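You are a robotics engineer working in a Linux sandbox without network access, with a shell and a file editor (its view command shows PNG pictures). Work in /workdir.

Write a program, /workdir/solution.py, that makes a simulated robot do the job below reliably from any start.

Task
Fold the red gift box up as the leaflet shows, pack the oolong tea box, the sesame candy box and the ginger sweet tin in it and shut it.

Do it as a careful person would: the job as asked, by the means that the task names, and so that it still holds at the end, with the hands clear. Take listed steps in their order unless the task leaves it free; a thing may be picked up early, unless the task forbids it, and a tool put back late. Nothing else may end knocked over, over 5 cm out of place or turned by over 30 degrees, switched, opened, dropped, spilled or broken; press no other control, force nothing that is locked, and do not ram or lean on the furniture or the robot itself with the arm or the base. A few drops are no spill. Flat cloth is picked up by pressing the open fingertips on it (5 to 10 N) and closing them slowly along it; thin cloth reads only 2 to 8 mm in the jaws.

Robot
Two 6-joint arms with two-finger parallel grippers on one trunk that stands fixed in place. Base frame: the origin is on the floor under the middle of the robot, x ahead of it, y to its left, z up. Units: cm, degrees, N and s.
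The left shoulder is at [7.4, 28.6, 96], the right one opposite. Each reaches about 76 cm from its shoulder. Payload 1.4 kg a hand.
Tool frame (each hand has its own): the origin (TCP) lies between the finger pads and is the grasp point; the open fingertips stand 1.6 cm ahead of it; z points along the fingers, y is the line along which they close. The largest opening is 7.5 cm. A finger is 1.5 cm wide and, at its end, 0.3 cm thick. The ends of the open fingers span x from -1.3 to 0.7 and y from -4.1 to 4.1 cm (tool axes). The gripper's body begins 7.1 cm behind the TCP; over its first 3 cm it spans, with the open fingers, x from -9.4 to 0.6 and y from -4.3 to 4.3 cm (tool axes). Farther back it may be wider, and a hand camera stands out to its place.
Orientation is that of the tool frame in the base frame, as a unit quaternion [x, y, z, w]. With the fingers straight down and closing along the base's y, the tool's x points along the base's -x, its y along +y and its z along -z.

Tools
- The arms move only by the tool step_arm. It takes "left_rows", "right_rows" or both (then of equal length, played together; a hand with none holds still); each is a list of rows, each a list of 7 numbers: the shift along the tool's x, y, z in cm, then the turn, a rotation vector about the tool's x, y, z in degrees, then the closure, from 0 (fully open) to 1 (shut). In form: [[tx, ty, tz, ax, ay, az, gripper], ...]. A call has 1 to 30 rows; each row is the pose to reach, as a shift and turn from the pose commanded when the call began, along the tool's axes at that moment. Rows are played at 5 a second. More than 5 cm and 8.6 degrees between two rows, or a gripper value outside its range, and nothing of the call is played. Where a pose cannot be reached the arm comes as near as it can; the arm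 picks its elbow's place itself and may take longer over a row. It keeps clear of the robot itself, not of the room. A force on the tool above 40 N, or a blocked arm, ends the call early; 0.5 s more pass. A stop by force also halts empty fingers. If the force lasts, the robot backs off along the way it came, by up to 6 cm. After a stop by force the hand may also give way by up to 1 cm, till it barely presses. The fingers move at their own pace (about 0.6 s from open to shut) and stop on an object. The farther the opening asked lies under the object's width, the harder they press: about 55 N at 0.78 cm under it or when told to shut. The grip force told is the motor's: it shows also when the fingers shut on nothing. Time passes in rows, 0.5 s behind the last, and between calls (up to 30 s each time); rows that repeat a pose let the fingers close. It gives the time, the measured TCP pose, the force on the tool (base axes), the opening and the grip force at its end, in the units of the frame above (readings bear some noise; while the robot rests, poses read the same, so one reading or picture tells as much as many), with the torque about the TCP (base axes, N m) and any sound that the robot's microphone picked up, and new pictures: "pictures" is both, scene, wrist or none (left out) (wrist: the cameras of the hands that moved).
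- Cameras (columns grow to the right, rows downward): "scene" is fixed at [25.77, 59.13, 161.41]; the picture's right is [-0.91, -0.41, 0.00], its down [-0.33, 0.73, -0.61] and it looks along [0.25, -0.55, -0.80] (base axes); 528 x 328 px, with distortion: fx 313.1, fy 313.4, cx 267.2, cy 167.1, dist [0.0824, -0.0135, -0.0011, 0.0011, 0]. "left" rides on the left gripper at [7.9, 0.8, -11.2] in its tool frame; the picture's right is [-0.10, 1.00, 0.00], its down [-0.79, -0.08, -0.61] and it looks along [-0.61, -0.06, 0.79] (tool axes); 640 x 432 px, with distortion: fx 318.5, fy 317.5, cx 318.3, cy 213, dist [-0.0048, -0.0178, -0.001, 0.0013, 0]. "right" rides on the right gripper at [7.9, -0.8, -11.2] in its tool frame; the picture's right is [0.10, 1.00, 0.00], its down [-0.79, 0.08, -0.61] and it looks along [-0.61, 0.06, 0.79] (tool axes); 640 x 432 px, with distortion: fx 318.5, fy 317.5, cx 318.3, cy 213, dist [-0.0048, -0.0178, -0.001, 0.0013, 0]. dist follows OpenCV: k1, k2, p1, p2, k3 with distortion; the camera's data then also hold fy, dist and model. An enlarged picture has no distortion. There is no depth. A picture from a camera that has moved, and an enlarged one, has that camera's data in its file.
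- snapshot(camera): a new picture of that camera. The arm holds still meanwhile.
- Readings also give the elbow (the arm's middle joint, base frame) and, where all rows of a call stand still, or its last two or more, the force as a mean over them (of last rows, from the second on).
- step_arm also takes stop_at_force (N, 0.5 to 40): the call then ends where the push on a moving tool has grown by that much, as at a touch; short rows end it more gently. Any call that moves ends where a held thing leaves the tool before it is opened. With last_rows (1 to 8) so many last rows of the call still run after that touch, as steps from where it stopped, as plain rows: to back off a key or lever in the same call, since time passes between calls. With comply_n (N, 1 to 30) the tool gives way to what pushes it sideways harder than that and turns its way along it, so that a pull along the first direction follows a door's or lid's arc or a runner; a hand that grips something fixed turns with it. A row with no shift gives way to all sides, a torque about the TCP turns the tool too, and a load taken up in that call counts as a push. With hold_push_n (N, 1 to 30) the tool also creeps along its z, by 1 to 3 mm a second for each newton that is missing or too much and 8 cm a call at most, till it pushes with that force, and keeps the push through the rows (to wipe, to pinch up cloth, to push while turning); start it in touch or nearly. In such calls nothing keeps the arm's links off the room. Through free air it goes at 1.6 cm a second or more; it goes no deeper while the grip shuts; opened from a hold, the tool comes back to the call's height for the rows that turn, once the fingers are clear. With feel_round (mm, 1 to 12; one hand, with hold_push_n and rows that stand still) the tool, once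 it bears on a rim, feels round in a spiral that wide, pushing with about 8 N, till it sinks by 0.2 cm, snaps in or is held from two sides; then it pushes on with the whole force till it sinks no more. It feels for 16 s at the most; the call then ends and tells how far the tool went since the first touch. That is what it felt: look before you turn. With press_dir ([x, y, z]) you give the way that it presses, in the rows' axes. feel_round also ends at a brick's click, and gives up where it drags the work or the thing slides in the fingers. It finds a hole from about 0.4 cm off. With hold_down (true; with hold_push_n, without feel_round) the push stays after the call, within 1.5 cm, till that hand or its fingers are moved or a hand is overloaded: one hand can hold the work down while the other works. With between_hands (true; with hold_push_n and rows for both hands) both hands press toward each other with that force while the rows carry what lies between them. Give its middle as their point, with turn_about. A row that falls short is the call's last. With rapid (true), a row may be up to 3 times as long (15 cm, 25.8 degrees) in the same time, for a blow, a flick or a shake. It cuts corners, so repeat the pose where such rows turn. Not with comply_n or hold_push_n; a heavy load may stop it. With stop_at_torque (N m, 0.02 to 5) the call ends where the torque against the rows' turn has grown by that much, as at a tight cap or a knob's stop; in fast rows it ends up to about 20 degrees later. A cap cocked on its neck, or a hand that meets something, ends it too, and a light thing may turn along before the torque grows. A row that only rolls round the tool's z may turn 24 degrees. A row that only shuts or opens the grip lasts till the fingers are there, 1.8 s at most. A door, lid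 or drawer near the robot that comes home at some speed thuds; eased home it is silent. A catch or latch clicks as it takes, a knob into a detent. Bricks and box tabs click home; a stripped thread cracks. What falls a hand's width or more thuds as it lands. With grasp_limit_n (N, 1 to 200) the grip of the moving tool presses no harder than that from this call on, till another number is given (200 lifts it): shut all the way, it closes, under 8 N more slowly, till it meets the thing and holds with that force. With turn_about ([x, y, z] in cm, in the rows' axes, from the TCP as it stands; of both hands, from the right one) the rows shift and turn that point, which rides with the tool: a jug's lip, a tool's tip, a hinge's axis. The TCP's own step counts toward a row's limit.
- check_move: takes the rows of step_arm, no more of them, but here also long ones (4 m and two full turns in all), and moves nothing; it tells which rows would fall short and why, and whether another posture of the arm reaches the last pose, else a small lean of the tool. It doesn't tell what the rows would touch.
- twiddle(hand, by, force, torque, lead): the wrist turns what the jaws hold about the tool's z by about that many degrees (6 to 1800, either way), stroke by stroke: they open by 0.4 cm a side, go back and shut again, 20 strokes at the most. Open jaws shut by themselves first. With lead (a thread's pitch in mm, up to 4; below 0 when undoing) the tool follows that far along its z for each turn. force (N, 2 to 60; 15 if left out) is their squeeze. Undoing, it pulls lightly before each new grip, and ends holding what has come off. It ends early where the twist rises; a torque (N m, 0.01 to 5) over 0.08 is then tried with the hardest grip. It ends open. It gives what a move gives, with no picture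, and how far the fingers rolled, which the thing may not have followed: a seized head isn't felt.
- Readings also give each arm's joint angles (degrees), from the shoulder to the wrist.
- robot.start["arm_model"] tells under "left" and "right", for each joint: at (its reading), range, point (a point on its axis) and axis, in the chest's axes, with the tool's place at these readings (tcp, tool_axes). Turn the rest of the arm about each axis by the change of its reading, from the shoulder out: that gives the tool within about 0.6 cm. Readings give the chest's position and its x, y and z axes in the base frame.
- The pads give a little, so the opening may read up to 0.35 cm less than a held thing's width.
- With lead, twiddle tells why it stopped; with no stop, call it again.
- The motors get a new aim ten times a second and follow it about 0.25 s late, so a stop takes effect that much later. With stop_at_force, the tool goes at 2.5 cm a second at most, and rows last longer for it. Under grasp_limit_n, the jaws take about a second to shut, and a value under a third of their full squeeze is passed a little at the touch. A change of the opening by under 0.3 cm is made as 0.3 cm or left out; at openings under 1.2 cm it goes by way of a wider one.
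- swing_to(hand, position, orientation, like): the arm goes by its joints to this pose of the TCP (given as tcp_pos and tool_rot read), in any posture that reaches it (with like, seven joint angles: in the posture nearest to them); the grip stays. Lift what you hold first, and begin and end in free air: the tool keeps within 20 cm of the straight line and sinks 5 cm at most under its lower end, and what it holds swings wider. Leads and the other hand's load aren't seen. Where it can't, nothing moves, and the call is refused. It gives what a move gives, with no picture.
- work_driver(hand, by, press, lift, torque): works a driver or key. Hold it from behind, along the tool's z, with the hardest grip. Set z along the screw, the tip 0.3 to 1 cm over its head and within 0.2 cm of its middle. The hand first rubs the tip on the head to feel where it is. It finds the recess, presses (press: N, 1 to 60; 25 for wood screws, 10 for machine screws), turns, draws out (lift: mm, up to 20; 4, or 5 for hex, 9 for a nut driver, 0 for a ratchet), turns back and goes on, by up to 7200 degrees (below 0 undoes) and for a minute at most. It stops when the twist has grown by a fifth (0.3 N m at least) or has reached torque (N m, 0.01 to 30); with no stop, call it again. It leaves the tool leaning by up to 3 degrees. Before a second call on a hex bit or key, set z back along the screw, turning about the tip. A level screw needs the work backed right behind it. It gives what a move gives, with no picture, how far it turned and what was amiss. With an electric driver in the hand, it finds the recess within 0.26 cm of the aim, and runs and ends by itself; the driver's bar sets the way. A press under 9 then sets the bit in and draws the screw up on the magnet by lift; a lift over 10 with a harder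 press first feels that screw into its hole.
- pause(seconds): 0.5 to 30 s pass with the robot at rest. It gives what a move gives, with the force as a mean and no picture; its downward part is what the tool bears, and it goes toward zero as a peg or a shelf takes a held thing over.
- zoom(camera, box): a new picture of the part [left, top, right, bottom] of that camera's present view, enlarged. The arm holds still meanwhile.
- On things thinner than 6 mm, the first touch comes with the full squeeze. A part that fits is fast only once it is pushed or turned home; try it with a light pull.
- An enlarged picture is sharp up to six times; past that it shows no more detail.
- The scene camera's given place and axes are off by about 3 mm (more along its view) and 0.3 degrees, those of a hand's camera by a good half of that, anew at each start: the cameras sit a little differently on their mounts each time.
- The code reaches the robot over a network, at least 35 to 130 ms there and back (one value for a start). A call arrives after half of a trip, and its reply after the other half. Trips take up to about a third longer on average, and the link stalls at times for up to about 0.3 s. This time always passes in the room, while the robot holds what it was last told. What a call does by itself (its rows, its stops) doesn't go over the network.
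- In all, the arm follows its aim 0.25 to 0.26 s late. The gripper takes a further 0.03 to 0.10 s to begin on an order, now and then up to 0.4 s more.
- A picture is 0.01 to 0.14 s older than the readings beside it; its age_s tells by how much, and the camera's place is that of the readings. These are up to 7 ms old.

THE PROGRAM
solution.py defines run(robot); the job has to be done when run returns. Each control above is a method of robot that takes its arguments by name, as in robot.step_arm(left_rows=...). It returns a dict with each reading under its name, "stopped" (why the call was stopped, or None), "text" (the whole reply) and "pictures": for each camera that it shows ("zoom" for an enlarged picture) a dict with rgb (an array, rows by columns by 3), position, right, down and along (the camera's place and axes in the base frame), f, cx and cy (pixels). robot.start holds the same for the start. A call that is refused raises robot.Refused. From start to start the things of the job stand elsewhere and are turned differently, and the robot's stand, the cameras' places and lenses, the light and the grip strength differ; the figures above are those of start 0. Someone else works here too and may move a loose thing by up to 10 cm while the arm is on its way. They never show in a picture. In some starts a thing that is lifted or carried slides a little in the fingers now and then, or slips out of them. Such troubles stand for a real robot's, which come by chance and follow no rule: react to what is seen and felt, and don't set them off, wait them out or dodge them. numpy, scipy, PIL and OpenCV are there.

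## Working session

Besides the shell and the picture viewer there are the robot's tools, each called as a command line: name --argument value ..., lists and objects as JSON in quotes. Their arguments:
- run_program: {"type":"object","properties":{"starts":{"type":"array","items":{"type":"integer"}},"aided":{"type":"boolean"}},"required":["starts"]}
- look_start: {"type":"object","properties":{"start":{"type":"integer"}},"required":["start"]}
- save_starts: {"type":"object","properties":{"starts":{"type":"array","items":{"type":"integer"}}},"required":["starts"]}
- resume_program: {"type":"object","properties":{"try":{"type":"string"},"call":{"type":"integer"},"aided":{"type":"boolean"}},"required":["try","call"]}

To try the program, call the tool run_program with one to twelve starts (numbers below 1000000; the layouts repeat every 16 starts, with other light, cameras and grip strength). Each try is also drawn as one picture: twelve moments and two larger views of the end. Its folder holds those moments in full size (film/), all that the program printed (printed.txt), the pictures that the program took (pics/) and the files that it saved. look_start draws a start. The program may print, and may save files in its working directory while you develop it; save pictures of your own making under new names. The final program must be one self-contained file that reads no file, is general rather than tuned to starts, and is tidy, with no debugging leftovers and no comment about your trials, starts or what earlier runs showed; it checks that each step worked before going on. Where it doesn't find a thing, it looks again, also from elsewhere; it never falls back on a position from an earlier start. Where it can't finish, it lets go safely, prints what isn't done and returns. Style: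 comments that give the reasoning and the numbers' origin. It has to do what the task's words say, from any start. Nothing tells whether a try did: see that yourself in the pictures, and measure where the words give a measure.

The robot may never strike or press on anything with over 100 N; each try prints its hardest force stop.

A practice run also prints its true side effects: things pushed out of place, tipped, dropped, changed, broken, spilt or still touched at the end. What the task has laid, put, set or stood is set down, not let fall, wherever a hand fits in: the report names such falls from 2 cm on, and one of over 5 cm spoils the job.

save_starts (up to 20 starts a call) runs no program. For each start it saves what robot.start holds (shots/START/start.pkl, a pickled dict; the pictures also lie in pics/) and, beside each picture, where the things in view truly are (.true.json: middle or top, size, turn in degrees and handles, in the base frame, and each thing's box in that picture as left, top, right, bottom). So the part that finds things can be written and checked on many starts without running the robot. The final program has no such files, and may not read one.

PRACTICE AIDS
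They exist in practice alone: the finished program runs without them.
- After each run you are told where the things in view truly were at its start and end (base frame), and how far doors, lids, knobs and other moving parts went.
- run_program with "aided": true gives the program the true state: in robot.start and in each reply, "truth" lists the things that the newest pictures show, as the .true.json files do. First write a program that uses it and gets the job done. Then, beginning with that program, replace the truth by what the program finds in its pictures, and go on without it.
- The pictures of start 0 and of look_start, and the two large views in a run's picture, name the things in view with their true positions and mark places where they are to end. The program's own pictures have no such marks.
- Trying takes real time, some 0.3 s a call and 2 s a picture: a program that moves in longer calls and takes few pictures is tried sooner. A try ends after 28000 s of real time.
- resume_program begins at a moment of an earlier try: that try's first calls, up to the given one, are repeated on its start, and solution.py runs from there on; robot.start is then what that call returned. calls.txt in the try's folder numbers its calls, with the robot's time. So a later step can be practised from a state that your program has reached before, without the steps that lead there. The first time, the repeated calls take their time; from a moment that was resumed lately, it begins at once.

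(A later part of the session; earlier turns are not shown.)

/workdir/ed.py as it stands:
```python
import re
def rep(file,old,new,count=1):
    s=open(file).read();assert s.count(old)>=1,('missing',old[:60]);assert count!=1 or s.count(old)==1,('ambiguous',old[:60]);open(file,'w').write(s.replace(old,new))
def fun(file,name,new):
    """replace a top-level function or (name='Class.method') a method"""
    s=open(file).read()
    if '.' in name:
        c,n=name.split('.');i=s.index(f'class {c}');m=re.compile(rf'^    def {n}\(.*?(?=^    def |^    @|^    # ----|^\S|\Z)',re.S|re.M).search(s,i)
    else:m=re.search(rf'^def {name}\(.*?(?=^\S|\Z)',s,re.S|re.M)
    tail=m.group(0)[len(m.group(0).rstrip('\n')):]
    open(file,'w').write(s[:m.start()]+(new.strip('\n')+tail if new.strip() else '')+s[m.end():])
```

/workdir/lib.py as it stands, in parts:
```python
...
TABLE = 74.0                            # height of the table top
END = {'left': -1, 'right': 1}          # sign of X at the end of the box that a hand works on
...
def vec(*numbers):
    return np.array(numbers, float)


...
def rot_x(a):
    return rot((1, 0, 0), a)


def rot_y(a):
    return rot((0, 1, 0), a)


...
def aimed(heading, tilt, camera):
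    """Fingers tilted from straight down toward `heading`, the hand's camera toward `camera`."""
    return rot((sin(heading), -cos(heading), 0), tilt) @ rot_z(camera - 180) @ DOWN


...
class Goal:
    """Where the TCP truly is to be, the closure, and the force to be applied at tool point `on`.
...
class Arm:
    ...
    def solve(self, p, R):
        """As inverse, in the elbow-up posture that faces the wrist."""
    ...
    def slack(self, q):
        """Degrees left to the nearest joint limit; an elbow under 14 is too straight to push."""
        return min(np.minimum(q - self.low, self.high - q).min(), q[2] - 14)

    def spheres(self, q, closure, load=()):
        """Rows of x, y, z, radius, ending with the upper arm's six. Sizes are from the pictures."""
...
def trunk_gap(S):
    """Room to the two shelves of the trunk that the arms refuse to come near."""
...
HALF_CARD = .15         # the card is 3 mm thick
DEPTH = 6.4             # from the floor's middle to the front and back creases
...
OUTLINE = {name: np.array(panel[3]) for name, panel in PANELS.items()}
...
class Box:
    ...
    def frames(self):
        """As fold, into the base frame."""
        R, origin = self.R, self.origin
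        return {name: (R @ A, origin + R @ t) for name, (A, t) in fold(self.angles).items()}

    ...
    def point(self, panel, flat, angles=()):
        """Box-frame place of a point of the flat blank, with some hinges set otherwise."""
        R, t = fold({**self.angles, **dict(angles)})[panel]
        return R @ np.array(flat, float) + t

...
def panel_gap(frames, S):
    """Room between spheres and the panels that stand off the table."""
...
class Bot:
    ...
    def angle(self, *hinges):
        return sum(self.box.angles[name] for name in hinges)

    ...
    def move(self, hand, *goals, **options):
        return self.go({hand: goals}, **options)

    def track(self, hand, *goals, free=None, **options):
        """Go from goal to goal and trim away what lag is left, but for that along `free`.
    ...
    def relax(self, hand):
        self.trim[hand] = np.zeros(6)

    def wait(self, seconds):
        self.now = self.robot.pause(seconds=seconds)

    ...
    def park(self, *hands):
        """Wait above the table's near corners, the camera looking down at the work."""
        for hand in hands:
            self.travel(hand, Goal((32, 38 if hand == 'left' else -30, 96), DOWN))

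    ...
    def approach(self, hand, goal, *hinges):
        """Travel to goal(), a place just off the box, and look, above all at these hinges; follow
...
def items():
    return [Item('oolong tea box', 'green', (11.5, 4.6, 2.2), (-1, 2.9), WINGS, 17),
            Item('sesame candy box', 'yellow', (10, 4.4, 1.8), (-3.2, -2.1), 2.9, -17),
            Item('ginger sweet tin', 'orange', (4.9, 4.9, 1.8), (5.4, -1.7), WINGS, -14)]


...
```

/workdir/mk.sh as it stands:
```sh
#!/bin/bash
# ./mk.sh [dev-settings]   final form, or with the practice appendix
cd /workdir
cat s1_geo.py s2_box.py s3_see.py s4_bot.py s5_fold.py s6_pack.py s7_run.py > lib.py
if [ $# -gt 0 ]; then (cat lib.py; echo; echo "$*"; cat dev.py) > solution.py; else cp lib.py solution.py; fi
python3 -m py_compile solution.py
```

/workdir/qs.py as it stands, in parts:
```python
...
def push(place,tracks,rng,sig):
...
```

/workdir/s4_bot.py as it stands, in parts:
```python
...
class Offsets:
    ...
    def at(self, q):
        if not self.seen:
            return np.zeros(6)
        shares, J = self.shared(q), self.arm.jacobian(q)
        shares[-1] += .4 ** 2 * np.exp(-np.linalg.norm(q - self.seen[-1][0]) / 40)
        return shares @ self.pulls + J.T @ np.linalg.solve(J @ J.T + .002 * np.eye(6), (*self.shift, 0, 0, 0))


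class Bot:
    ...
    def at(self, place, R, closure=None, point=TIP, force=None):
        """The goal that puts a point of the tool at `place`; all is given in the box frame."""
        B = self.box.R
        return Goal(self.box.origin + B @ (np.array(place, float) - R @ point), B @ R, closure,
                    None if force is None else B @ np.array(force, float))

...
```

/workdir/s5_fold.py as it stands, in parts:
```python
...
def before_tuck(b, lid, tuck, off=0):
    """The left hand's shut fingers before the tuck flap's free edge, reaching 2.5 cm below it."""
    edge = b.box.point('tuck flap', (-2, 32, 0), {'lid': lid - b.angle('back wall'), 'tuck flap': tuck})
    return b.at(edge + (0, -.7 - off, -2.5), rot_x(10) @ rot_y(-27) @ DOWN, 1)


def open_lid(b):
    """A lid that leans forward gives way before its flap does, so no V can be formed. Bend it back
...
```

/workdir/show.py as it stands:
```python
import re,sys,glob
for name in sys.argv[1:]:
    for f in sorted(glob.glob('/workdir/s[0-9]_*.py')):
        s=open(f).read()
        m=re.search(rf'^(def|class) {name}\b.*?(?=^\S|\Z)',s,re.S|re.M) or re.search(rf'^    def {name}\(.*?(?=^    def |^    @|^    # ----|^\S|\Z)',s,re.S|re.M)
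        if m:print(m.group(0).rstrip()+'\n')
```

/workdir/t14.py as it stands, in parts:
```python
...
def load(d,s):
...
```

```bash
cd /workdir && for d in runs/089_start* runs/091_start*; do awk '/STEP 15/{f=1} f' $d/log.txt | sed 's/  */ /g; s/\[ /[/g' | awk -v d=${d#runs/} '/see close_lid/{match($0,/lid=[^ ]*/);l=substr($0,RSTART,RLENGTH); if(!RSTART)l="";match($0,/tuckflap=[^ ]*/);t=substr($0,RSTART,RLENGTH); if(g!="")print d,first,"->",l,t,"squeeze",g,"w",w; else first=l" "t; g=""} /go close_lid/&&$(NF-2)<4.3{g=$NF;w=$(NF-2)} /go give_up|see shut/{g=""}'; done; python3 show.py on_lid press_lid finger panel_gap
```

```text
089_start116 lid=-22(-20) tuckflap=56(55) -> lid=59(58) tuckflap=112(112) squeeze 2 w 4.14
089_start117 lid=-22(-20) tuckflap=55(54) -> lid=58(56) tuckflap=105(120) squeeze 3 w 4.10
089_start118 lid=-23(-22) tuckflap=55(53) -> lid=58(56) tuckflap=101(116) squeeze 3 w 4.11
089_start119 lid=-24(-21) tuckflap=54(54) -> lid=63(57) tuckflap=101(117) squeeze 3 w 4.17
089_start120 lid=-23(-21) tuckflap=58(57) -> lid=56(53) tuckflap=114(118) squeeze 1 w 4.13
089_start121 lid=-22(-20) tuckflap=56(55) -> lid=62(57) tuckflap=98(108) squeeze 3 w 4.12
089_start122 lid=-21(-20) tuckflap=55(54) -> lid=62(54) tuckflap=103(124) squeeze 3 w 4.14
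089_start123 lid=-23(-22) tuckflap=58(56) -> lid=59(56) tuckflap=114(116) squeeze 3 w 4.09
089_start124 lid=-22(-21) tuckflap=46(46) -> lid=60(58) tuckflap=113(113) squeeze 3 w 4.09
089_start125 lid=-25(-23) tuckflap=55(57) -> lid=65(64) tuckflap=76(76) squeeze 0 w 4.02
089_start125 lid=35(34) tuckflap=63(63) -> lid=64(62) tuckflap=75(75) squeeze 0 w 4.13
089_start125 lid=36(35) tuckflap=64(63) -> lid=65(63) tuckflap=69(69) squeeze 0 w 4.13
089_start125 lid=37(36) tuckflap=64(63) -> lid=65(64) tuckflap=71(71) squeeze 0 w 4.13
089_start125 lid=38(37) tuckflap=64(63) -> lid=59(64) tuckflap=101(73) squeeze 0 w 4.13
089_start126 lid=-24(-22) tuckflap=58(56) -> lid=59(57) tuckflap=115(117) squeeze 2 w 4.09
089_start127 lid=-19(-18) tuckflap=52(51) -> lid=63(58) tuckflap=98(110) squeeze 2 w 4.13
091_start129 lid=-23(-20) tuckflap=58(54) -> lid=61(58) tuckflap=104(104) squeeze 2 w 4.09
091_start131 lid=-23(-21) tuckflap=54(56) -> lid=57(55) tuckflap=113(113) squeeze 3 w 4.10
091_start131 lid=-13(-11) tuckflap=56(54) -> lid=66(58) tuckflap=97(105) squeeze 0 w 4.02
091_start132 lid=-25(-23) tuckflap=58(57) -> lid=61(56) tuckflap=119(118) squeeze 3 w 4.17
091_start132 lid=25(27) tuckflap=2(72) -> lid=63(63) tuckflap=72(72) squeeze 1 w 4.13
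091_start135 lid=-25(-22) tuckflap=59(57) -> lid=62(57) tuckflap=102(118) squeeze 2 w 4.13
091_start135 lid=-13(-11) tuckflap=59(57) -> lid=62(58) tuckflap=98(106) squeeze 1 w 4.11
091_start136 lid=-22(-20) tuckflap=57(55) -> lid=61(58) tuckflap=98(114) squeeze 3 w 4.11
091_start137 lid=-24(-22) tuckflap=59(58) -> lid=66(58) tuckflap=100(114) squeeze 2 w 4.11
091_start138 lid=-20(-19) tuckflap=53(52) -> lid=57(56) tuckflap=97(110) squeeze 2 w 4.10
091_start138 lid=-11(-10) tuckflap=53(53) -> lid=60(56) tuckflap=98(110) squeeze 2 w 4.14
091_start139 lid=-16(-17) tuckflap=68(68) -> lid=59(58) tuckflap=114(114) squeeze 2 w 4.11
091_start139 lid=-6(-6) tuckflap=54(54) -> lid=58(56) tuckflap=117(118) squeeze 2 w 4.11
091_start140 lid=-22(-20) tuckflap=50(48) -> lid=59(57) tuckflap=117(114) squeeze 3 w 4.09
091_start140 lid=-12(-11) tuckflap=57(55) -> lid=60(57) tuckflap=98(111) squeeze 2 w 4.12
def on_lid(b, lid, press, tilt, width=JAWS, back=0):
    """The left hand's rear finger on the lid, near the tuck's crease."""
    R, closure = rot_x(tilt) @ rot_y(-27) @ DOWN, closure_for(width)
    place = b.box.point('lid', (0, 23, -.2 - back), {'lid': lid - b.angle('back wall')})
    return b.at(place, R, closure, finger(R, (0, -1, 0), closure), (0, 0, -press))

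def press_lid(b, way):
    """Press the lid home through these pairs of angle and force, and tell whether it has got there.
    A shut lid lies between the walls and shows no edge, so its height is felt: 6.9 cm when it is
    shut, and 8.2 when a wing has landed on something."""
    b.track('left', *[on_lid(b, a, press, ramp(a, (160, 22), (180, 10))) for a, press in way], speed=1, free=True)
    b.wait(30)      # the lid's crease sets while it is held down
    height = b.tip('left', finger(b.box.R.T @ b.pose('left')[1], (0, -1, 0)))[2]
    b.relax('left')
    b.move('left', *[on_lid(b, 178, 0, 10, back=back) for back in (0, 2, 8)], speed=1)
    return height < 7.6

def finger(R, toward, closure=0):
    """Tool-frame tip of the finger whose pad faces the direction `toward`."""
    return vec(0, -np.sign(R[:, 1] @ toward) * (JAWS / 2 * (1 - closure) + .05), TIP[2])

def panel_gap(frames, S):
    """Room between spheres and the panels that stand off the table."""
    least = 9.
    for name, (R, t) in frames.items():
        if abs(R[2, 2]) > .995 and t[2] < TABLE + .5:
            continue
        corners = OUTLINE[name]
        local = (S[:, :3] - t) @ R
        edges = np.roll(corners, -1, 0) - corners
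        D = local[:, None, :2] - corners
        along = np.clip((D * edges).sum(2) / (edges * edges).sum(1), 0, 1)
        beside = np.linalg.norm(D - along[..., None] * edges, axis=2).min(1)
        beside[(edges[:, 0] * D[..., 1] >= edges[:, 1] * D[..., 0]).all(1)] = 0
        least = min(least, (np.hypot(beside, local[:, 2]) - HALF_CARD - S[:, 3]).min())
    return least
```

```bash
cd /workdir && cat t14.py | head -30; sed -n '/def spheres/,/return/p' s1_geo.py s4_bot.py; grep -n "^HAND\|^BODY\|^SPH" -A8 s1_geo.py | head -40; sed -n '/def approach/,/^    def [a-z_]*(self.*):$/p;/def best_place/,/return/p' s4_bot.py; python3 show.py aimed
```

```text
from lib import *
import pickle,glob,sys
np.set_printoptions(precision=1,suppress=True,linewidth=200)
def load(d,s):
    st,M,box,g,goal,tr,ck=pickle.load(open(d+f'/step{s}.pkl','rb'))
    b=Bot.__new__(Bot);b.__dict__.update(st);b.arm={h:Arm(M['arm_model'][h],np.array(M['chest position']),h) for h in END}
    b.offsets={h:Offsets(b.arm[h]) for h in END}
    for h in END:
        for x in st['seen'][h]:b.offsets[h].add(*x)
    b.box=box and Box(*box);b.goal={};b.grip=None
    b.now={}
    for h in END:
        p,R=b.command[h];q=b.arm[h].solve(p,R)[0]
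        b.now.update({h+'_tcp_pos':list(p),h+'_tool_rot':list(Rotation.from_matrix(R).as_quat()),h+'_joint angles':list(np.insert(q,2,0)),h+'_width':1})
    return b
if __name__=='__main__':
  for d in sorted(glob.glob('runs/086_start*')):
    for s,h in ((3,'right'),(5,'left')):
        try:b=load(d,s+1 if glob.glob(d+f'/step{s+1}.pkl') else s)
        except Exception as e:continue
        b.box.place=[vec(*map(float,re.search(r'\[(.*)\]',l).group(1).split())) for l in open(d+'/log.txt') if 'place end_ears' in l][(s-3)//2]
        a=load(d,s).angle(h+' back ear')
        G=[on_ear(b,h,'back',a,back=4.5,clear=1.8),on_ear(b,h,'back',a,back=2,clear=1.8),on_ear(b,h,'back',a,clear=1.5),on_ear(b,h,'back',a,1),on_ear(b,h,'back',-10,1),on_ear(b,h,'back',20,1),on_ear(b,h,'back',60,0,7)]
        print(d[-2:],h,b.box.place,'%.0f'%a,np.array([b.arm[h].solve(*b.aim(h,g))[0][2] for g in G]),np.array([b.arm[h].solve(g.p,g.R)[0][2] for g in G[:2]]))
  print(b.arm['left'].low,b.arm['left'].high)
    def spheres(self, q, closure, load=()):
        """Rows of x, y, z, radius, ending with the upper arm's six. Sizes are from the pictures."""
        p, R, points, axes = self.chain(q)
        half = JAWS / 2 * (1 - closure)
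        a_finger = [(.1, .2, 1.2, .45), (-.2, .4, 0, .8), (0, .7, -1.8, 1), (-2, .5, -1.8, 1),
                    (0, 1.1, -4, 1.2), (-2.5, 1, -4, 1.2), (-5.3, 1, -4.2, 1.2),
                    (-8.2, 1, -4.9, 1.1), (-8.2, 1, -7, 1.1), (0, 1, -6, 1.1)]
        hand = [(x, k * (half + y), z, r) for k in (1, -1) for x, y, z, r in a_finger]
        hand += [(x, y, -6.8, 1.5) for x in (-8, -4.2, -.3) for y in (-2.8, 0, 2.8)]    # palm
        hand += [(-4.4, 0, z, 3) for z in (-10, -13, -16, -18.5)]                       # motors
        hand += [(x, -END[self.hand] * x / 10, -12.4, r)                                # camera
                 for x, r in ((8, 1.8), (5, .7), (3, .7), (1, .7))]
        hand = np.array(hand + list(load))
        wrist = p + R @ self.WRIST
        out = axes[4] * np.sign((points[4] - wrist) @ axes[4])
        up = np.cross(axes[3], points[3] - points[2])
        up *= np.sign(up[2]) / np.linalg.norm(up)
        links = [[*wrist + out * k, 3.1] for k in (5.5, 7.8)]
        links += [[*points[3] + axes[3] * k, 3.2] for k in (-1.5, 1.5)]
        links += [[*points[2] + (points[3] - points[2]) * t + 4 * (1 - t) * up, 3.3]
                  for t in np.linspace(0, .85, 7)]
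        links += [[*points[1] + (points[2] - points[1]) * t, 3.5] for t in np.linspace(.3, 1, 6)]
        return np.r_[np.c_[hand[:, :3] @ R.T + p, hand[:, 3]], links]
    def approach(self, hand, goal, *hinges):
        """Travel to goal(), a place just off the box, and look, above all at these hinges; follow
        if the box has been moved."""
        for _ in range(3):
            self.travel(hand, goal())
            self.see(hand, guess={name: (self.angle(name), 6) for name in hinges})
            if np.linalg.norm(goal().p - self.goal[hand].p) < 2:
                break

    # ---- where to work

    def best_place(self, usual, keys, least_x=0):
    def best_place(self, usual, keys, least_x=0):
        """A place for the box near the usual one, on the table and clear of the tray, at which
        the key poses (hand, goal at the box's present place) are well within reach."""
        B, origin = self.box.R, self.box.origin
        keys = [(self.arm[h], B.T @ (p - origin), B.T @ R, g.closure or 0) for h, g in keys for p, R in [self.aim(h, g)]]

        def cost(place):
            box = Box(place, self.box.angles)
            corners = box.corners()
            gaps = [self.clearance(box), corners[:4, 0].min() - self.edge + 1, place[0] - least_x + 2]
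            for arm, p, R, closure in keys:
                q, miss = arm.solve(box.origin + box.R @ p, box.R @ R)
                S = arm.spheres(q, closure)
                gaps += [arm.slack(q) / 5 - 2 * miss, trunk_gap(S) + .5, tray_gap(self.tray, S) + .5]
            return (np.maximum(2 - np.array(gaps), 0) ** 2).sum() + .01 * (((place - usual) / (1, 1, 1.5)) ** 2).sum()
def aimed(heading, tilt, camera):
    """Fingers tilted from straight down toward `heading`, the hand's camera toward `camera`."""
    return rot((sin(heading), -cos(heading), 0), tilt) @ rot_z(camera - 180) @ DOWN
```

```bash
cd /workdir && ./mk.sh && cat > t27.py <<'E'
from t14 import *
b=load('runs/091_start129',15)
b.box.place=vec(41,11,-92)
def pose(hand,x,lean,radius,back=0,closure=.4):
    s=END[hand];box=b.box
    R=box.R@rot_y(s*lean)@aimed(0,0,90-90*s)
    return Goal(box.origin+box.R@vec(s*x,-DEPTH,HALF_CARD+radius)-back*R[:,2],R,closure)
for hand in ('right','left'):
  for x,lean,r in ((4.5,47,4.8),(6,47,5.5),(5.5,55,5.6),(5,60,5.7),(5,65,5.9),(4,70,6)):
    out=[]
    for lid,tuck in ((20,67),(30,70),(37,63)):
        b.box.angles.update({'lid':lid,'tuck flap':tuck});F=b.box.frames()
        for up,back in ((0,0),(7,0),(3,3)):
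            g=pose(hand,x,lean,r+up,back);q,miss=b.arm[hand].solve(g.p,g.R);S=b.arm[hand].spheres(q,g.closure)
            out.append(panel_gap({k:v for k,v in F.items() if 'lid' in k or 'tuck' in k},S))
    g=pose(hand,x,lean,r);q,miss=b.arm[hand].solve(g.p,g.R);S=b.arm[hand].spheres(q,g.closure)
    print(hand,x,lean,r,np.array(out),'side %.1f table %.1f slack %.0f miss %.1f'%(panel_gap({k:v for k,v in F.items() if hand in k and 'wall' in k},S),(S[:,2]-S[:,3]).min()-TABLE,b.arm[hand].slack(q),miss))
print(b.box.R.T@(b.box.point('tuck flap',(9,32,0),{'lid':30,'tuck flap':70})-b.box.origin),OUTLINE['tuck flap'],OUTLINE['right lid wing'])
E
python3 t27.py
```

```text
right 4.5 47 4.8 [ 0.8 -1.  -0.9 -0.9 -1.1 -1.1 -2.  -1.3 -1.2] side 1.0 table 3.6 slack 58 miss 0.0
right 6 47 5.5 [-0.  -1.  -0.2 -1.  -1.3 -1.1 -1.5 -0.8 -0.8] side 0.3 table 4.3 slack 57 miss 0.0
right 5.5 55 5.6 [-0.2 -0.8 -0.3 -1.1 -1.2 -1.3 -1.5 -0.9 -0.8] side 0.1 table 4.5 slack 51 miss 0.0
right 5 60 5.7 [-0.2 -0.8 -0.3 -1.2 -1.2 -1.2 -1.5 -0.9 -1.1] side 0.1 table 3.3 slack 48 miss 0.0
right 5 65 5.9 [-0.2 -0.7 -0.4 -1.3 -1.1 -0.8 -1.5 -0.9 -0.9] side -0.1 table 2.2 slack 45 miss 0.0
right 4 70 6 [-0.1 -0.8 -0.6 -1.5 -1.  -0.7 -1.6 -1.1 -1.2] side -0.0 table 1.1 slack 39 miss 0.0
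left 4.5 47 4.8 [ 0.6 -1.  -0.9 -0.9 -1.1 -1.1 -2.  -1.3 -1.2] side 1.0 table 3.6 slack 40 miss 0.0
left 6 47 5.5 [ 0.1 -1.  -0.2 -1.  -1.3 -1.1 -1.5 -0.7 -0.9] side 0.2 table 4.3 slack 35 miss 0.0
left 5.5 55 5.6 [-0.2 -0.8 -0.3 -1.  -1.2 -1.3 -1.5 -0.9 -1. ] side 0.0 table 4.5 slack 32 miss 0.0
left 5 60 5.7 [-0.2 -0.8 -0.4 -1.1 -1.2 -1.2 -1.5 -0.9 -1. ] side 0.1 table 3.3 slack 28 miss 0.0
left 5 65 5.9 [-0.2 -0.7 -0.4 -1.5 -1.1 -0.8 -1.5 -0.9 -1.1] side -0.1 table 2.2 slack 23 miss 0.0
left 4 70 6 [-0.  -0.8 -0.6 -1.3 -1.  -0.7 -1.6 -1.1 -1.2] side -0.0 table 1.1 slack 18 miss 0.0
[ 18.1 -31.4 -57.3] [[ 8.8 25.7]
 [ 8.8 29.6]
 [ 8.7 30.5]
 [ 8.2 31.3]
 [ 7.4 31.8]
 [ 6.5 32. ]
 [-6.5 32. ]
 [-7.4 31.8]
 [-8.2 31.3]
 [-8.7 30.5]
 [-8.8 29.6]
 [-8.8 25.7]] [[ 9.2 13.4]
 [10.7 13.8]
 [12.2 14.8]
 [13.8 16.7]
 [15.2 18.8]
 [15.2 23. ]
 [ 9.2 25.1]]
```

```bash
cd /workdir && for d in runs/089_start* runs/091_start*; do echo -n "${d#runs/} "; awk '/STEP 15/{f=1} f' $d/log.txt | sed 's/  */ /g; s/\[ /[/g' | awk '/see close_lid/{n++; if(n%2==0){match($0,/tuckflap=[^ ]*/);printf " %s || ",substr($0,RSTART+9,RLENGTH-9)}} /go close_lid/&&$(NF-2)<4.8&&n%2==1{printf "%s ",$NF}' | cut -c1-150; echo; done; awk '/STEP 15/{f=1} f' runs/089_start125/log.txt | sed 's/  */ /g; s/\[ /[/g' | grep "close_lid" | head -26 | cut -c1-150; cat t26.py | head -20
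```

```text
089_start116 0 0 0 0 0 1 2 2 1 2 3 3 3 2  112(112) || 

089_start117 0 0 0 1 1 2 3 3 3 2 3 3 2 3  105(120) || 

089_start118 0 0 0 1 1 1 1 1 1 2 2 3 3 3  101(116) || 

089_start119 0 0 0 1 1 1 1 0 1 2 3 4 3 3  101(117) || 

089_start120 0 0 0 0 1 1 0 0 0 1 1 1 2 1  114(118) || 

089_start121 0 0 0 0 1 2 0 1 1 1 3 3 3 3  98(108) || 

089_start122 0 0 0 1 1 1 1 2 2 2 3 3 3 3  103(124) || 

089_start123 0 0 0 1 1 1 2 2 3 2 2 3 3 3  114(116) || 

089_start124 0 0 0 1 2 1 2 3 2 2 3 2 3 3  113(113) || 

089_start125 0 0 0 0 1 2 2 1 0 0 0 0 0 0  76(76) || 0 0 1 0 1 1 0 0  75(75) || 0 0 1 0 0 0 0 0  69(69) ||  64(63) ||  64(63) || 

089_start126 0 0 0 1 1 2 2 2 2 2 2 3 3 2  115(117) || 

089_start127 0 0 0 0 1 1 2 2 3 3 3 3 2 2  98(110) || 

091_start129 0 0 0 0 1 1 1 1 1 2 2 1 1 2  104(104) || 

091_start130 
091_start131 0 0 0 0 1 1 1 1 1 1 1 2 3 3  113(113) || 0 0 1 1 1 0 1 0 1 1 2 0  97(105) || 

091_start132 0 0 0 1 1 1 1 1 1 1 2 3 3 3  119(118) ||  2(72) ||  72(72) || 

091_start133 
091_start134 
091_start135 0 0 0 1 1 1 1 2 0 2 3 3 2 2  102(118) || 0 0 0 1 3 2 1 2 2 2 1 1  98(106) || 

091_start136 0 0 0 1 1 1 1 0 1 1 3 4 3 3  98(114) || 

091_start137 0 0 0 1 1 2 1 0 1 1 2 3 2 2  100(114) || 

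091_start138 0 0 0 1 1 1 0 1 0 1 1 2 2 2  97(110) || 1 0 1 1 1 1 1 1 1 1 1 2  98(110) || 

091_start139 0  68(68) ||  54(54) || 1 2 2 

091_start140 0 0 0 1 1 1 1 2 1 2 3 2 3 3  117(114) || 0 0 0 1 2 2 1 2 2 2 2 2  98(111) || 

1106 1576.9 go close_lid:2236 l tip [0.2 16.1 23.1] goal [0.3 16.4 25.5] F [0. 0. 0.8] w 7.51 g 0
1109 1576.9 see close_lid:2236 [41.2 11. -91.4] err [0.1 -0.3 0.6] lid=-25(-23) tuckflap=55(57) Lwalltop=89(79) hits [101, 31]
1110 1578.4 go close_lid:2240 l tip [0.2 14.5 22.1] goal [-0. 14.5 23.2] F [0.9 4.4 2. ] w 7.51 g 0
1111 1579.4 go close_lid:2242 l tip [0.1 13.4 21.6] goal [0. 13.6 22.7] F [1.4 4.2 2.5] w 7.48 g 0
1112 1580.5 go close_lid:2242 l tip [0.1 11.7 21.5] goal [-0. 12.7 22.3] F [1.5 2.7 4.3] w 7.48 g 0
1113 1581.3 go close_lid:2242 l tip [-0. 11.4 21.3] goal [-0. 11.9 21.6] F [-1.1 -4.3 1.1] w 7.48 g 0
1114 1582.2 go close_lid:2242 l tip [0. 11.1 20.7] goal [-0. 10.9 20.6] F [0.3 3.1 6.1] w 7.48 g 0
1115 1583.2 go close_lid:2242 l tip [-0.1 10.7 20.1] goal [0. 10.1 20. ] F [1. -0.2 5.6] w 7.48 g 0
1116 1584.0 go close_lid:2242 l tip [-0.1 10.4 19.8] goal [-0. 9.7 19.5] F [-0.5 -1.7 5.6] w 7.48 g 0
1117 1585.6 go close_lid:2244 l tip [0. 8.8 19.5] goal [0. 8.3 19.4] F [0.2 4.2 8.4] w 4.64 g 0
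1118 1586.8 go close_lid:2248 l tip [0. 8.8 19.4] goal [0. 7.5 19.1] F [-0. 1. 7.4] w 4.32 g 0
1119 1587.8 go close_lid:2248 l tip [0. 7.1 19.2] goal [-0. 6.6 18.7] F [0.4 0.8 6.9] w 4.02 g 0
1120 1588.9 go close_lid:2248 l tip [-0.2 4.4 18.2] goal [-0. 5.8 18.2] F [-0.9 -5.4 5.7] w 4.05 g 0
1121 1590.0 go close_lid:2250 l tip [-0.1 2.4 17.3] goal [-0. 4.3 17.6] F [1.3 0.5 7.2] w 4.08 g 1
1122 1590.7 go close_lid:2250 l tip [-0.3 1.8 16.8] goal [-0. 3.2 17. ] F [-0.5 -2.8 8.1] w 4.08 g 2
1123 1591.5 go close_lid:2250 l tip [-0.2 0.8 16.3] goal [0. 2.1 16.6] F [0.8 -0.2 8.5] w 4.08 g 2
1124 1592.2 go close_lid:2250 l tip [-0. 1.2 15.7] goal [-0. 1.2 16.1] F [0.1 1.1 5.1] w 4.05 g 1
1125 1593.2 go close_lid:2250 l tip [0.2 0.9 15.4] goal [0. 0.2 15.5] F [1.2 0.9 3.9] w 4.05 g 0
1126 1594.2 go close_lid:2250 l tip [0.1 -0. 14.9] goal [0. -0.6 14.8] F [0.4 0.7 3.6] w 4.05 g 0
1127 1595.2 go close_lid:2250 l tip [0. -1.1 14.1] goal [-0. -1.4 14. ] F [1.3 2.8 1.7] w 4.02 g 0
1128 1596.1 go close_lid:2250 l tip [0. -2.1 13.2] goal [0. -2.1 13.1] F [1.8 3.6 2.1] w 4.02 g 0
1129 1597.1 go close_lid:2250 l tip [-0. -2.8 12.3] goal [-0. -2.6 12.2] F [0.6 1.2 0.3] w 4.02 g 0
1130 1597.9 go close_lid:2250 l tip [-0. -3.3 11.3] goal [-0. -3. 11.4] F [0.1 1.1 3. ] w 4.02 g 0
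1132 1597.9 see close_lid:2252 [43.8 10.8 -91.4] err [-0. -0.2 -0.3] lid=65(64) tuckflap=76(76) Lwalltop=89(79) Linner=90(100) hits [98, 39]
1139 1608.6 go close_lid:2236 l tip [-0. -1.4 19.3] goal [0.4 -1.1 20.6] F [-0.5 -3.7 -0.3] w 7.51 g 0
1141 1608.6 see close_lid:2236 [43.9 10.7 -90.6] err [0.1 -0.2 0.5] lid=35(34) tuckflap=63(63) Lwalltop=89(79) Linner=90(100) hits [92, 48]
import glob,re,sys,numpy as np
for d in sorted(glob.glob('runs/%s_start*'%sys.argv[1])):
    L=[l for l in open(d+'/log.txt') if 'close_lid' in l or 'see shut' in l]
    out=[];k=0
    for l in L:
        m=re.search(r'go close_lid:\d+ l tip \[(.*?)\] goal \[(.*?)\] F \[(.*?)\].* w ([\d.]+) g (\d+)',l)
        if m:
            t,g,F=[np.array(x.split(),float) for x in m.groups()[:3]]
            if 9<=k<=19:out.append('%4.1f/%4.1f/%d/%s'%(t[1]-g[1],t[2]-g[2],F[2],m.group(5)))
            k+=1
        elif k>12:
            out.append(re.search(r'tuckflap=\S+',l).group(0)[9:]);break
    print(d[-3:],*out)
```

```bash
cd /workdir && cat > t28.py <<'E'
from t14 import *
b=load('runs/091_start129',15)
res=[]
for x,head,tilt,cam in itertools.product((4,7),(110,125,140,155),(58,66),(0,90,180,270)):
    out=[]
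    for place in ((41,11,-92),(44,11,-90)):
        b.box.place=vec(*place)
        R=aimed(head,tilt,head+cam)
        g=b.at((x,-DEPTH,7.3),R,1,vec(0,0,0))
        q,miss=b.arm['right'].solve(g.p,g.R);S=b.arm['right'].spheres(q,1)
        gl=9;gh=9
        for lid,tuck in ((25,70),(37,63)):
            b.box.angles.update({'lid':lid,'tuck flap':tuck});F=b.box.frames()
            for up in (0,2.5):gl=min(gl,panel_gap({k:v for k,v in F.items() if 'lid' in k or 'tuck' in k},S+(0,0,up,0)))
            for off in (3.5,0):
                l=before_tuck(b,lid+90,tuck,off);L=b.arm['left'].spheres(b.arm['left'].solve(l.p,l.R)[0],1)
                gh=min(gh,(np.linalg.norm(S[:,None,:3]-L[:,:3],axis=2)-S[:,None,3]-L[:,3]).min())
        walls=panel_gap({k:v for k,v in F.items() if 'wall' in k},S[[i for i in range(len(S)) if i not in(0,1,2,10,11,12)]])
        out.append([gl,gh,walls,(S[:,2]-S[:,3]).min()-TABLE,trunk_gap(S),b.arm['right'].slack(q)/5-4*miss])
    o=np.min(out,0);res.append((-np.minimum(o+(0,-1,1.5,0,0,0),3).min(),x,head,tilt,cam,o))
for r in sorted(res,key=lambda r:r[0])[:14]:print(r[1:])
E
python3 t28.py; sed -n '/    def at(self, /,/^    def [a-z_]*(self.*):$/p' s4_bot.py; sed -n '/def travel/,/def approach/p' s4_bot.py | head -70
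```

```text
(7, 140, 66, 90, array([ 0.4,  9. , -0.5,  6. ,  1. ,  3.2]))
(4, 110, 58, 90, array([1. , 2.2, 0.2, 6. , 0.3, 0.5]))
(4, 125, 66, 90, array([ 1.2,  7. , -0.4,  6. ,  0.3,  3.8]))
(7, 155, 58, 270, array([1.6, 7.9, 0.8, 6. , 0.3, 3.6]))
(4, 140, 58, 270, array([0.5, 2.3, 1.6, 6. , 0.3, 6.3]))
(7, 140, 58, 270, array([1.7, 5.1, 1.5, 6. , 0.3, 6. ]))
(7, 110, 58, 90, array([1.5, 5.3, 0.2, 6. , 0.2, 0.9]))
(7, 125, 66, 90, array([ 1.1,  9. , -0.4,  6. ,  0.2,  3.2]))
(7, 140, 58, 90, array([ 0.3,  9. , -0.3,  6. ,  0. ,  6.1]))
(7, 125, 58, 270, array([ 1.8,  2. ,  1.6,  6. , -0. ,  8.1]))
(4, 140, 66, 90, array([-0. ,  7.4, -0.4,  6. ,  1. ,  4. ]))
(4, 125, 58, 90, array([ 0.3,  5.6, -0.2,  6. , -0.1,  3.3]))
(7, 125, 58, 90, array([ 0.9,  8.7, -0.2,  6. , -0.1,  3.7]))
(7, 155, 66, 90, array([-0.2,  9. , -0.5,  6. ,  1. ,  4.7]))
    def at(self, q):
        if not self.seen:
            return np.zeros(6)
        shares, J = self.shared(q), self.arm.jacobian(q)
        shares[-1] += .4 ** 2 * np.exp(-np.linalg.norm(q - self.seen[-1][0]) / 40)
        return shares @ self.pulls + J.T @ np.linalg.solve(J @ J.T + .002 * np.eye(6), (*self.shift, 0, 0, 0))


class Bot:
    """The robot, and what is known about the things in front of it."""

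    def __init__(self, robot):
    def at(self, place, R, closure=None, point=TIP, force=None):
        """The goal that puts a point of the tool at `place`; all is given in the box frame."""
        B = self.box.R
        return Goal(self.box.origin + B @ (np.array(place, float) - R @ point), B @ R, closure,
                    None if force is None else B @ np.array(force, float))

    def aim(self, hand, goal):
    def travel(self, hand, goal, wanted=2.5):
        """Go to a goal through free air, on a way that keeps `wanted` cm off everything known."""
        arm, mate = self.arm[hand], OTHER[hand]
        closure = self.closure[hand] if goal.closure is None else goal.closure
        frames = self.box.frames() if self.box else {}
        commanded = self.arm[mate].inverse(*self.command[mate], self.joints(mate))[0]
        other = np.vstack([self.arm[mate].spheres(q, self.closure[mate]) for q in (self.joints(mate), commanded)])
        start, end = self.ends(hand, goal)
        offset = (self.offsets[hand].at(start) + self.offsets[hand].at(end)) / 2

        def room(q):
            return self.room(hand, q + offset, closure, frames, other)

        def shortfall(vias, give_up):
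            # Close to a tight start or end no more room can be asked than there is.
            postures, worst = sweep([start, *vias, end]), 0
            for q in postures[::5] + postures:
                need = min([wanted] + [gap - .3 + .2 * np.linalg.norm(arm.pose(q)[0] - p) for p, gap in tight])
                worst = max(worst, need - room(q))
                if worst > give_up:
                    break
            return worst

        def raised(q, up, back, near=0):
            """An arm that is stretched out can only rise by coming `near` cm nearer to its shoulder."""
            p, R = arm.pose(q)
            inward = (arm.points[0] - p) * (1, 1, 0)
            p = p + (0, 0, up) - back * R[:, 2] + ramp(q[2], (65, near), (100, 0)) * inward / np.linalg.norm(inward)
            return np.clip(arm.inverse(p, R, q, 8)[0], arm.low + 5, arm.high - 5)

        tight = [(arm.pose(q)[0], room(q)) for q in (start, end)]
        detours = (5, 0), (0, 5), (12, 0), (8, 6), (5, 3, 8), (10, 3, 13), (16, 3, 16), (22, 0), (32, 0)
        plain = [[]] + [[raised(q, *how) for q in (start, end)] for how in detours]
        dice, least, best = np.random.default_rng(0), 99, []
        for i in range(250):
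            if i < len(plain):
                vias = plain[i]
            else:
                vias = [np.clip(q + dice.normal(size=6) * dice.choice([4, 10, 20]), arm.low + 5, arm.high - 5)
                        for q in (best if i % 2 and best else plain[1 + i // 2 % len(detours)])]
            lack = shortfall(vias, least)
            if lack < least:
                least, best = lack, vias
            if least <= 0:
                break
        self.move(hand, *self.route(hand, [start, *best, end], goal.closure))
        self.goal[hand] = goal

    def park(self, *hands):
        """Wait above the table's near corners, the camera looking down at the work."""
        for hand in hands:
            self.travel(hand, Goal((32, 38 if hand == 'left' else -30, 96), DOWN))

    def back_off(self, hand, by=7):
        """Take the push off, let go of the card, and draw the hand back along its fingers."""
        self.relax(hand)
        p, R = self.pose(hand)
        self.move(hand, Goal(p - .5 * R[:, 2], R), speed=1.5)
        if self.width(hand) > .08 and not self.load[hand]:
            wide = closure_for(3 if self.width(hand) < .6 else JAWS)
            self.move(hand, *[Goal(p - .5 * R[:, 2], R, min(wide, self.closure[hand]))] * 4, grasp_limit_n=40)
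        self.move(hand, Goal(p - by * R[:, 2] + (0, 0, 2), R), speed=1.5)

    # ---- pictures

    def view(self, camera):
        picture = self.robot.snapshot(camera=camera)['pictures'][camera]
        if camera not in self.gains:
            self.gains[camera] = white_balance(picture)
        if camera == 'scene':
```

```bash
cd /workdir && cat > e2.py <<'E'
from ed import *
fun('s5_fold.py','before_tuck','''def before_tuck(b, lid, tuck, off=0):
    """The left hand's shut fingers before the tuck flap's free edge, reaching 2.5 cm below it."""
    edge = b.box.point('tuck flap', (-2, 32, 0), {'lid': lid - b.angle('back wall'), 'tuck flap': tuck})
    return b.at(edge + (0, -.7 - off, -2.5), rot_x(10) @ rot_y(-27) @ DOWN, 1)


def over_front(b, up=0, back=0, press=0):
    """The right hand's shut fingers laid over the front wall's top, from low enough to keep clear
    of a tuck flap that overhangs the wall."""
    R = aimed(128, 62, 38)
    return b.at((6.5, -DEPTH, 7.6 + up) - back * R[:, 2], R, 1, vec(0, 0, -.6), (0, 0, -press))
''')
fun('s5_fold.py','open_lid','''def open_lid(b):
    """A lid that leans forward gives way before its flap does, so no V can be formed. Bend it back
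    by the flap's edge; the flap opens by some 10 degrees under that push."""
    def seen():
        return b.angle('back wall', 'lid'), b.angle('tuck flap')

    b.park('left')
    b.approach('right', lambda: over_front(b, 2, 5))
    b.track('right', over_front(b, 1.5), over_front(b, press=4), speed=1.5)
    b.move('right', over_front(b, press=12), speed=1)
    b.approach('left', lambda: before_tuck(b, *seen(), 3.5), 'lid', 'tuck flap')
    lid, tuck = seen()
    way = np.linspace((lid, tuck), (38, tuck - 10), 11)
    b.track('left', *[before_tuck(b, *angles) for angles in way], speed=1.5)
    b.wait(25)
    b.relax('left')
    b.move('left', before_tuck(b, 54, tuck), before_tuck(b, 66, tuck, 2), before_tuck(b, 68, tuck, 6), speed=1.5)
    b.relax('right')
    b.move('right', over_front(b, 2), over_front(b, 3, 5), speed=1.5)
    b.see('left', guess={'lid': (72 - b.angle('back wall'), 7), 'tuck flap': (tuck - 10, 8)}, moved=2)
''')
E
python3 e2.py; grep -n "def shut" -B2 -A26 s5_fold.py s7_run.py | head -60; grep -n "FAIL" dev.py; cat s7_run.py
```

```text
s5_fold.py-1200-
s5_fold.py-1201-
s5_fold.py:1202:def shut(b):
s5_fold.py-1203-    def one_try(choosy):
s5_fold.py-1204-        if b.angle('lid') > 70:
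s5_fold.py-1205-            return attempt(b, 'left', press_again)
s5_fold.py-1206-        if b.angle('lid') > 0:
s5_fold.py-1207-            attempt(b, 'left', open_lid)
s5_fold.py-1208-        keys = [astride(b, *angles, back=back) for *angles, back in ((79, 58, 3), (100, 115, 0), (159, 115, 0))]
s5_fold.py-1209-        keys = [('left', goal) for goal in keys + [Grip.pose(b.box, 'left', True)]]
s5_fold.py-1210-        hold(b, 'left', b.best_place((41, 11, -92), keys), wide=True)
s5_fold.py-1211-        let_go(b)
s5_fold.py-1212-        return attempt(b, 'left', close_lid, choosy)
s5_fold.py-1213-
s5_fold.py-1214-    for tries in range(5):
s5_fold.py-1215-        home = one_try(choosy=tries < 2)
s5_fold.py-1216-        b.see('left', guess={'lid': (88, 30), 'tuck flap': (90, 20)}, moved=2)
s5_fold.py-1217-        if home and b.angle('lid') > 70:        # it has not sprung up again
s5_fold.py-1218-            b.box.angles.update({'lid': 90, 'tuck flap': 90})
s5_fold.py-1219-            b.park('left')
s5_fold.py-1220-            return
s5_fold.py-1221-    raise Stuck('the lid does not stay shut')
s5_fold.py-1222-
110:    except Exception as e:log('FAILED',repr(e)[:200]);raise

# -------------------------------------------------------------------------------------- the job

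def job():
    """The leaflet's order: long walls, then ears and side wall at each end, then the lid."""
    things = items()
    return [('lay the blank out', lay_out),
            ('raise the front wall', front_wall),
            ('raise the back wall', back_wall),
            *[(f'{what} on the {hand}', step, hand) for hand in ('right', 'left')
              for what, step in (('fold the ears in', end_ears), ('lock the side wall', end_wall))],
            ("fold the lid's tuck flap", fold_tuck),
            ('set the box ready for packing', make_ready),
            *[(f'pack the {item.name}', pack, item) for item in things],
            ("set the things clear of the lid's wings", check_packing, things),
            *[(f"fold the lid's {hand} wing", fold_wing, hand) for hand in END],
            ('shut the lid', shut)]


def hands_off(b):
    """Let go of the box and take both hands away."""
    b.grip = None
    for hand in END:
        if b.pose(hand)[0][2] < TABLE + 20:
            with contextlib.suppress(Bumped):
                b.back_off(hand)
    b.park(*END)


def carry_out(b, step, *arguments):
    """Each step goes by what it sees of the box, so after a stop it can simply be begun again."""
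    for _ in range(2):
        try:
            return step(b, *arguments)
        except (Bumped, b.robot.Refused):
            hands_off(b)
            if b.box:
                b.see(*END, moved=3)
    step(b, *arguments)


def run(robot):
    b, steps = Bot(robot), job()
    try:
        while steps:
            carry_out(b, *steps[0][1:])
            steps.pop(0)
        print('The box is folded, packed and shut.')
    except (Stuck, Bumped, robot.Refused) as trouble:
        reason = trouble if isinstance(trouble, Stuck) else 'an arm is stopped again and again'
        print(f'Giving up: {reason}. Not done: ' + '; '.join(step[0] for step in steps) + '.')
        try:
            hands_off(b)
        except (Bumped, robot.Refused):
            print('The hands could not be drawn back all the way.')
```

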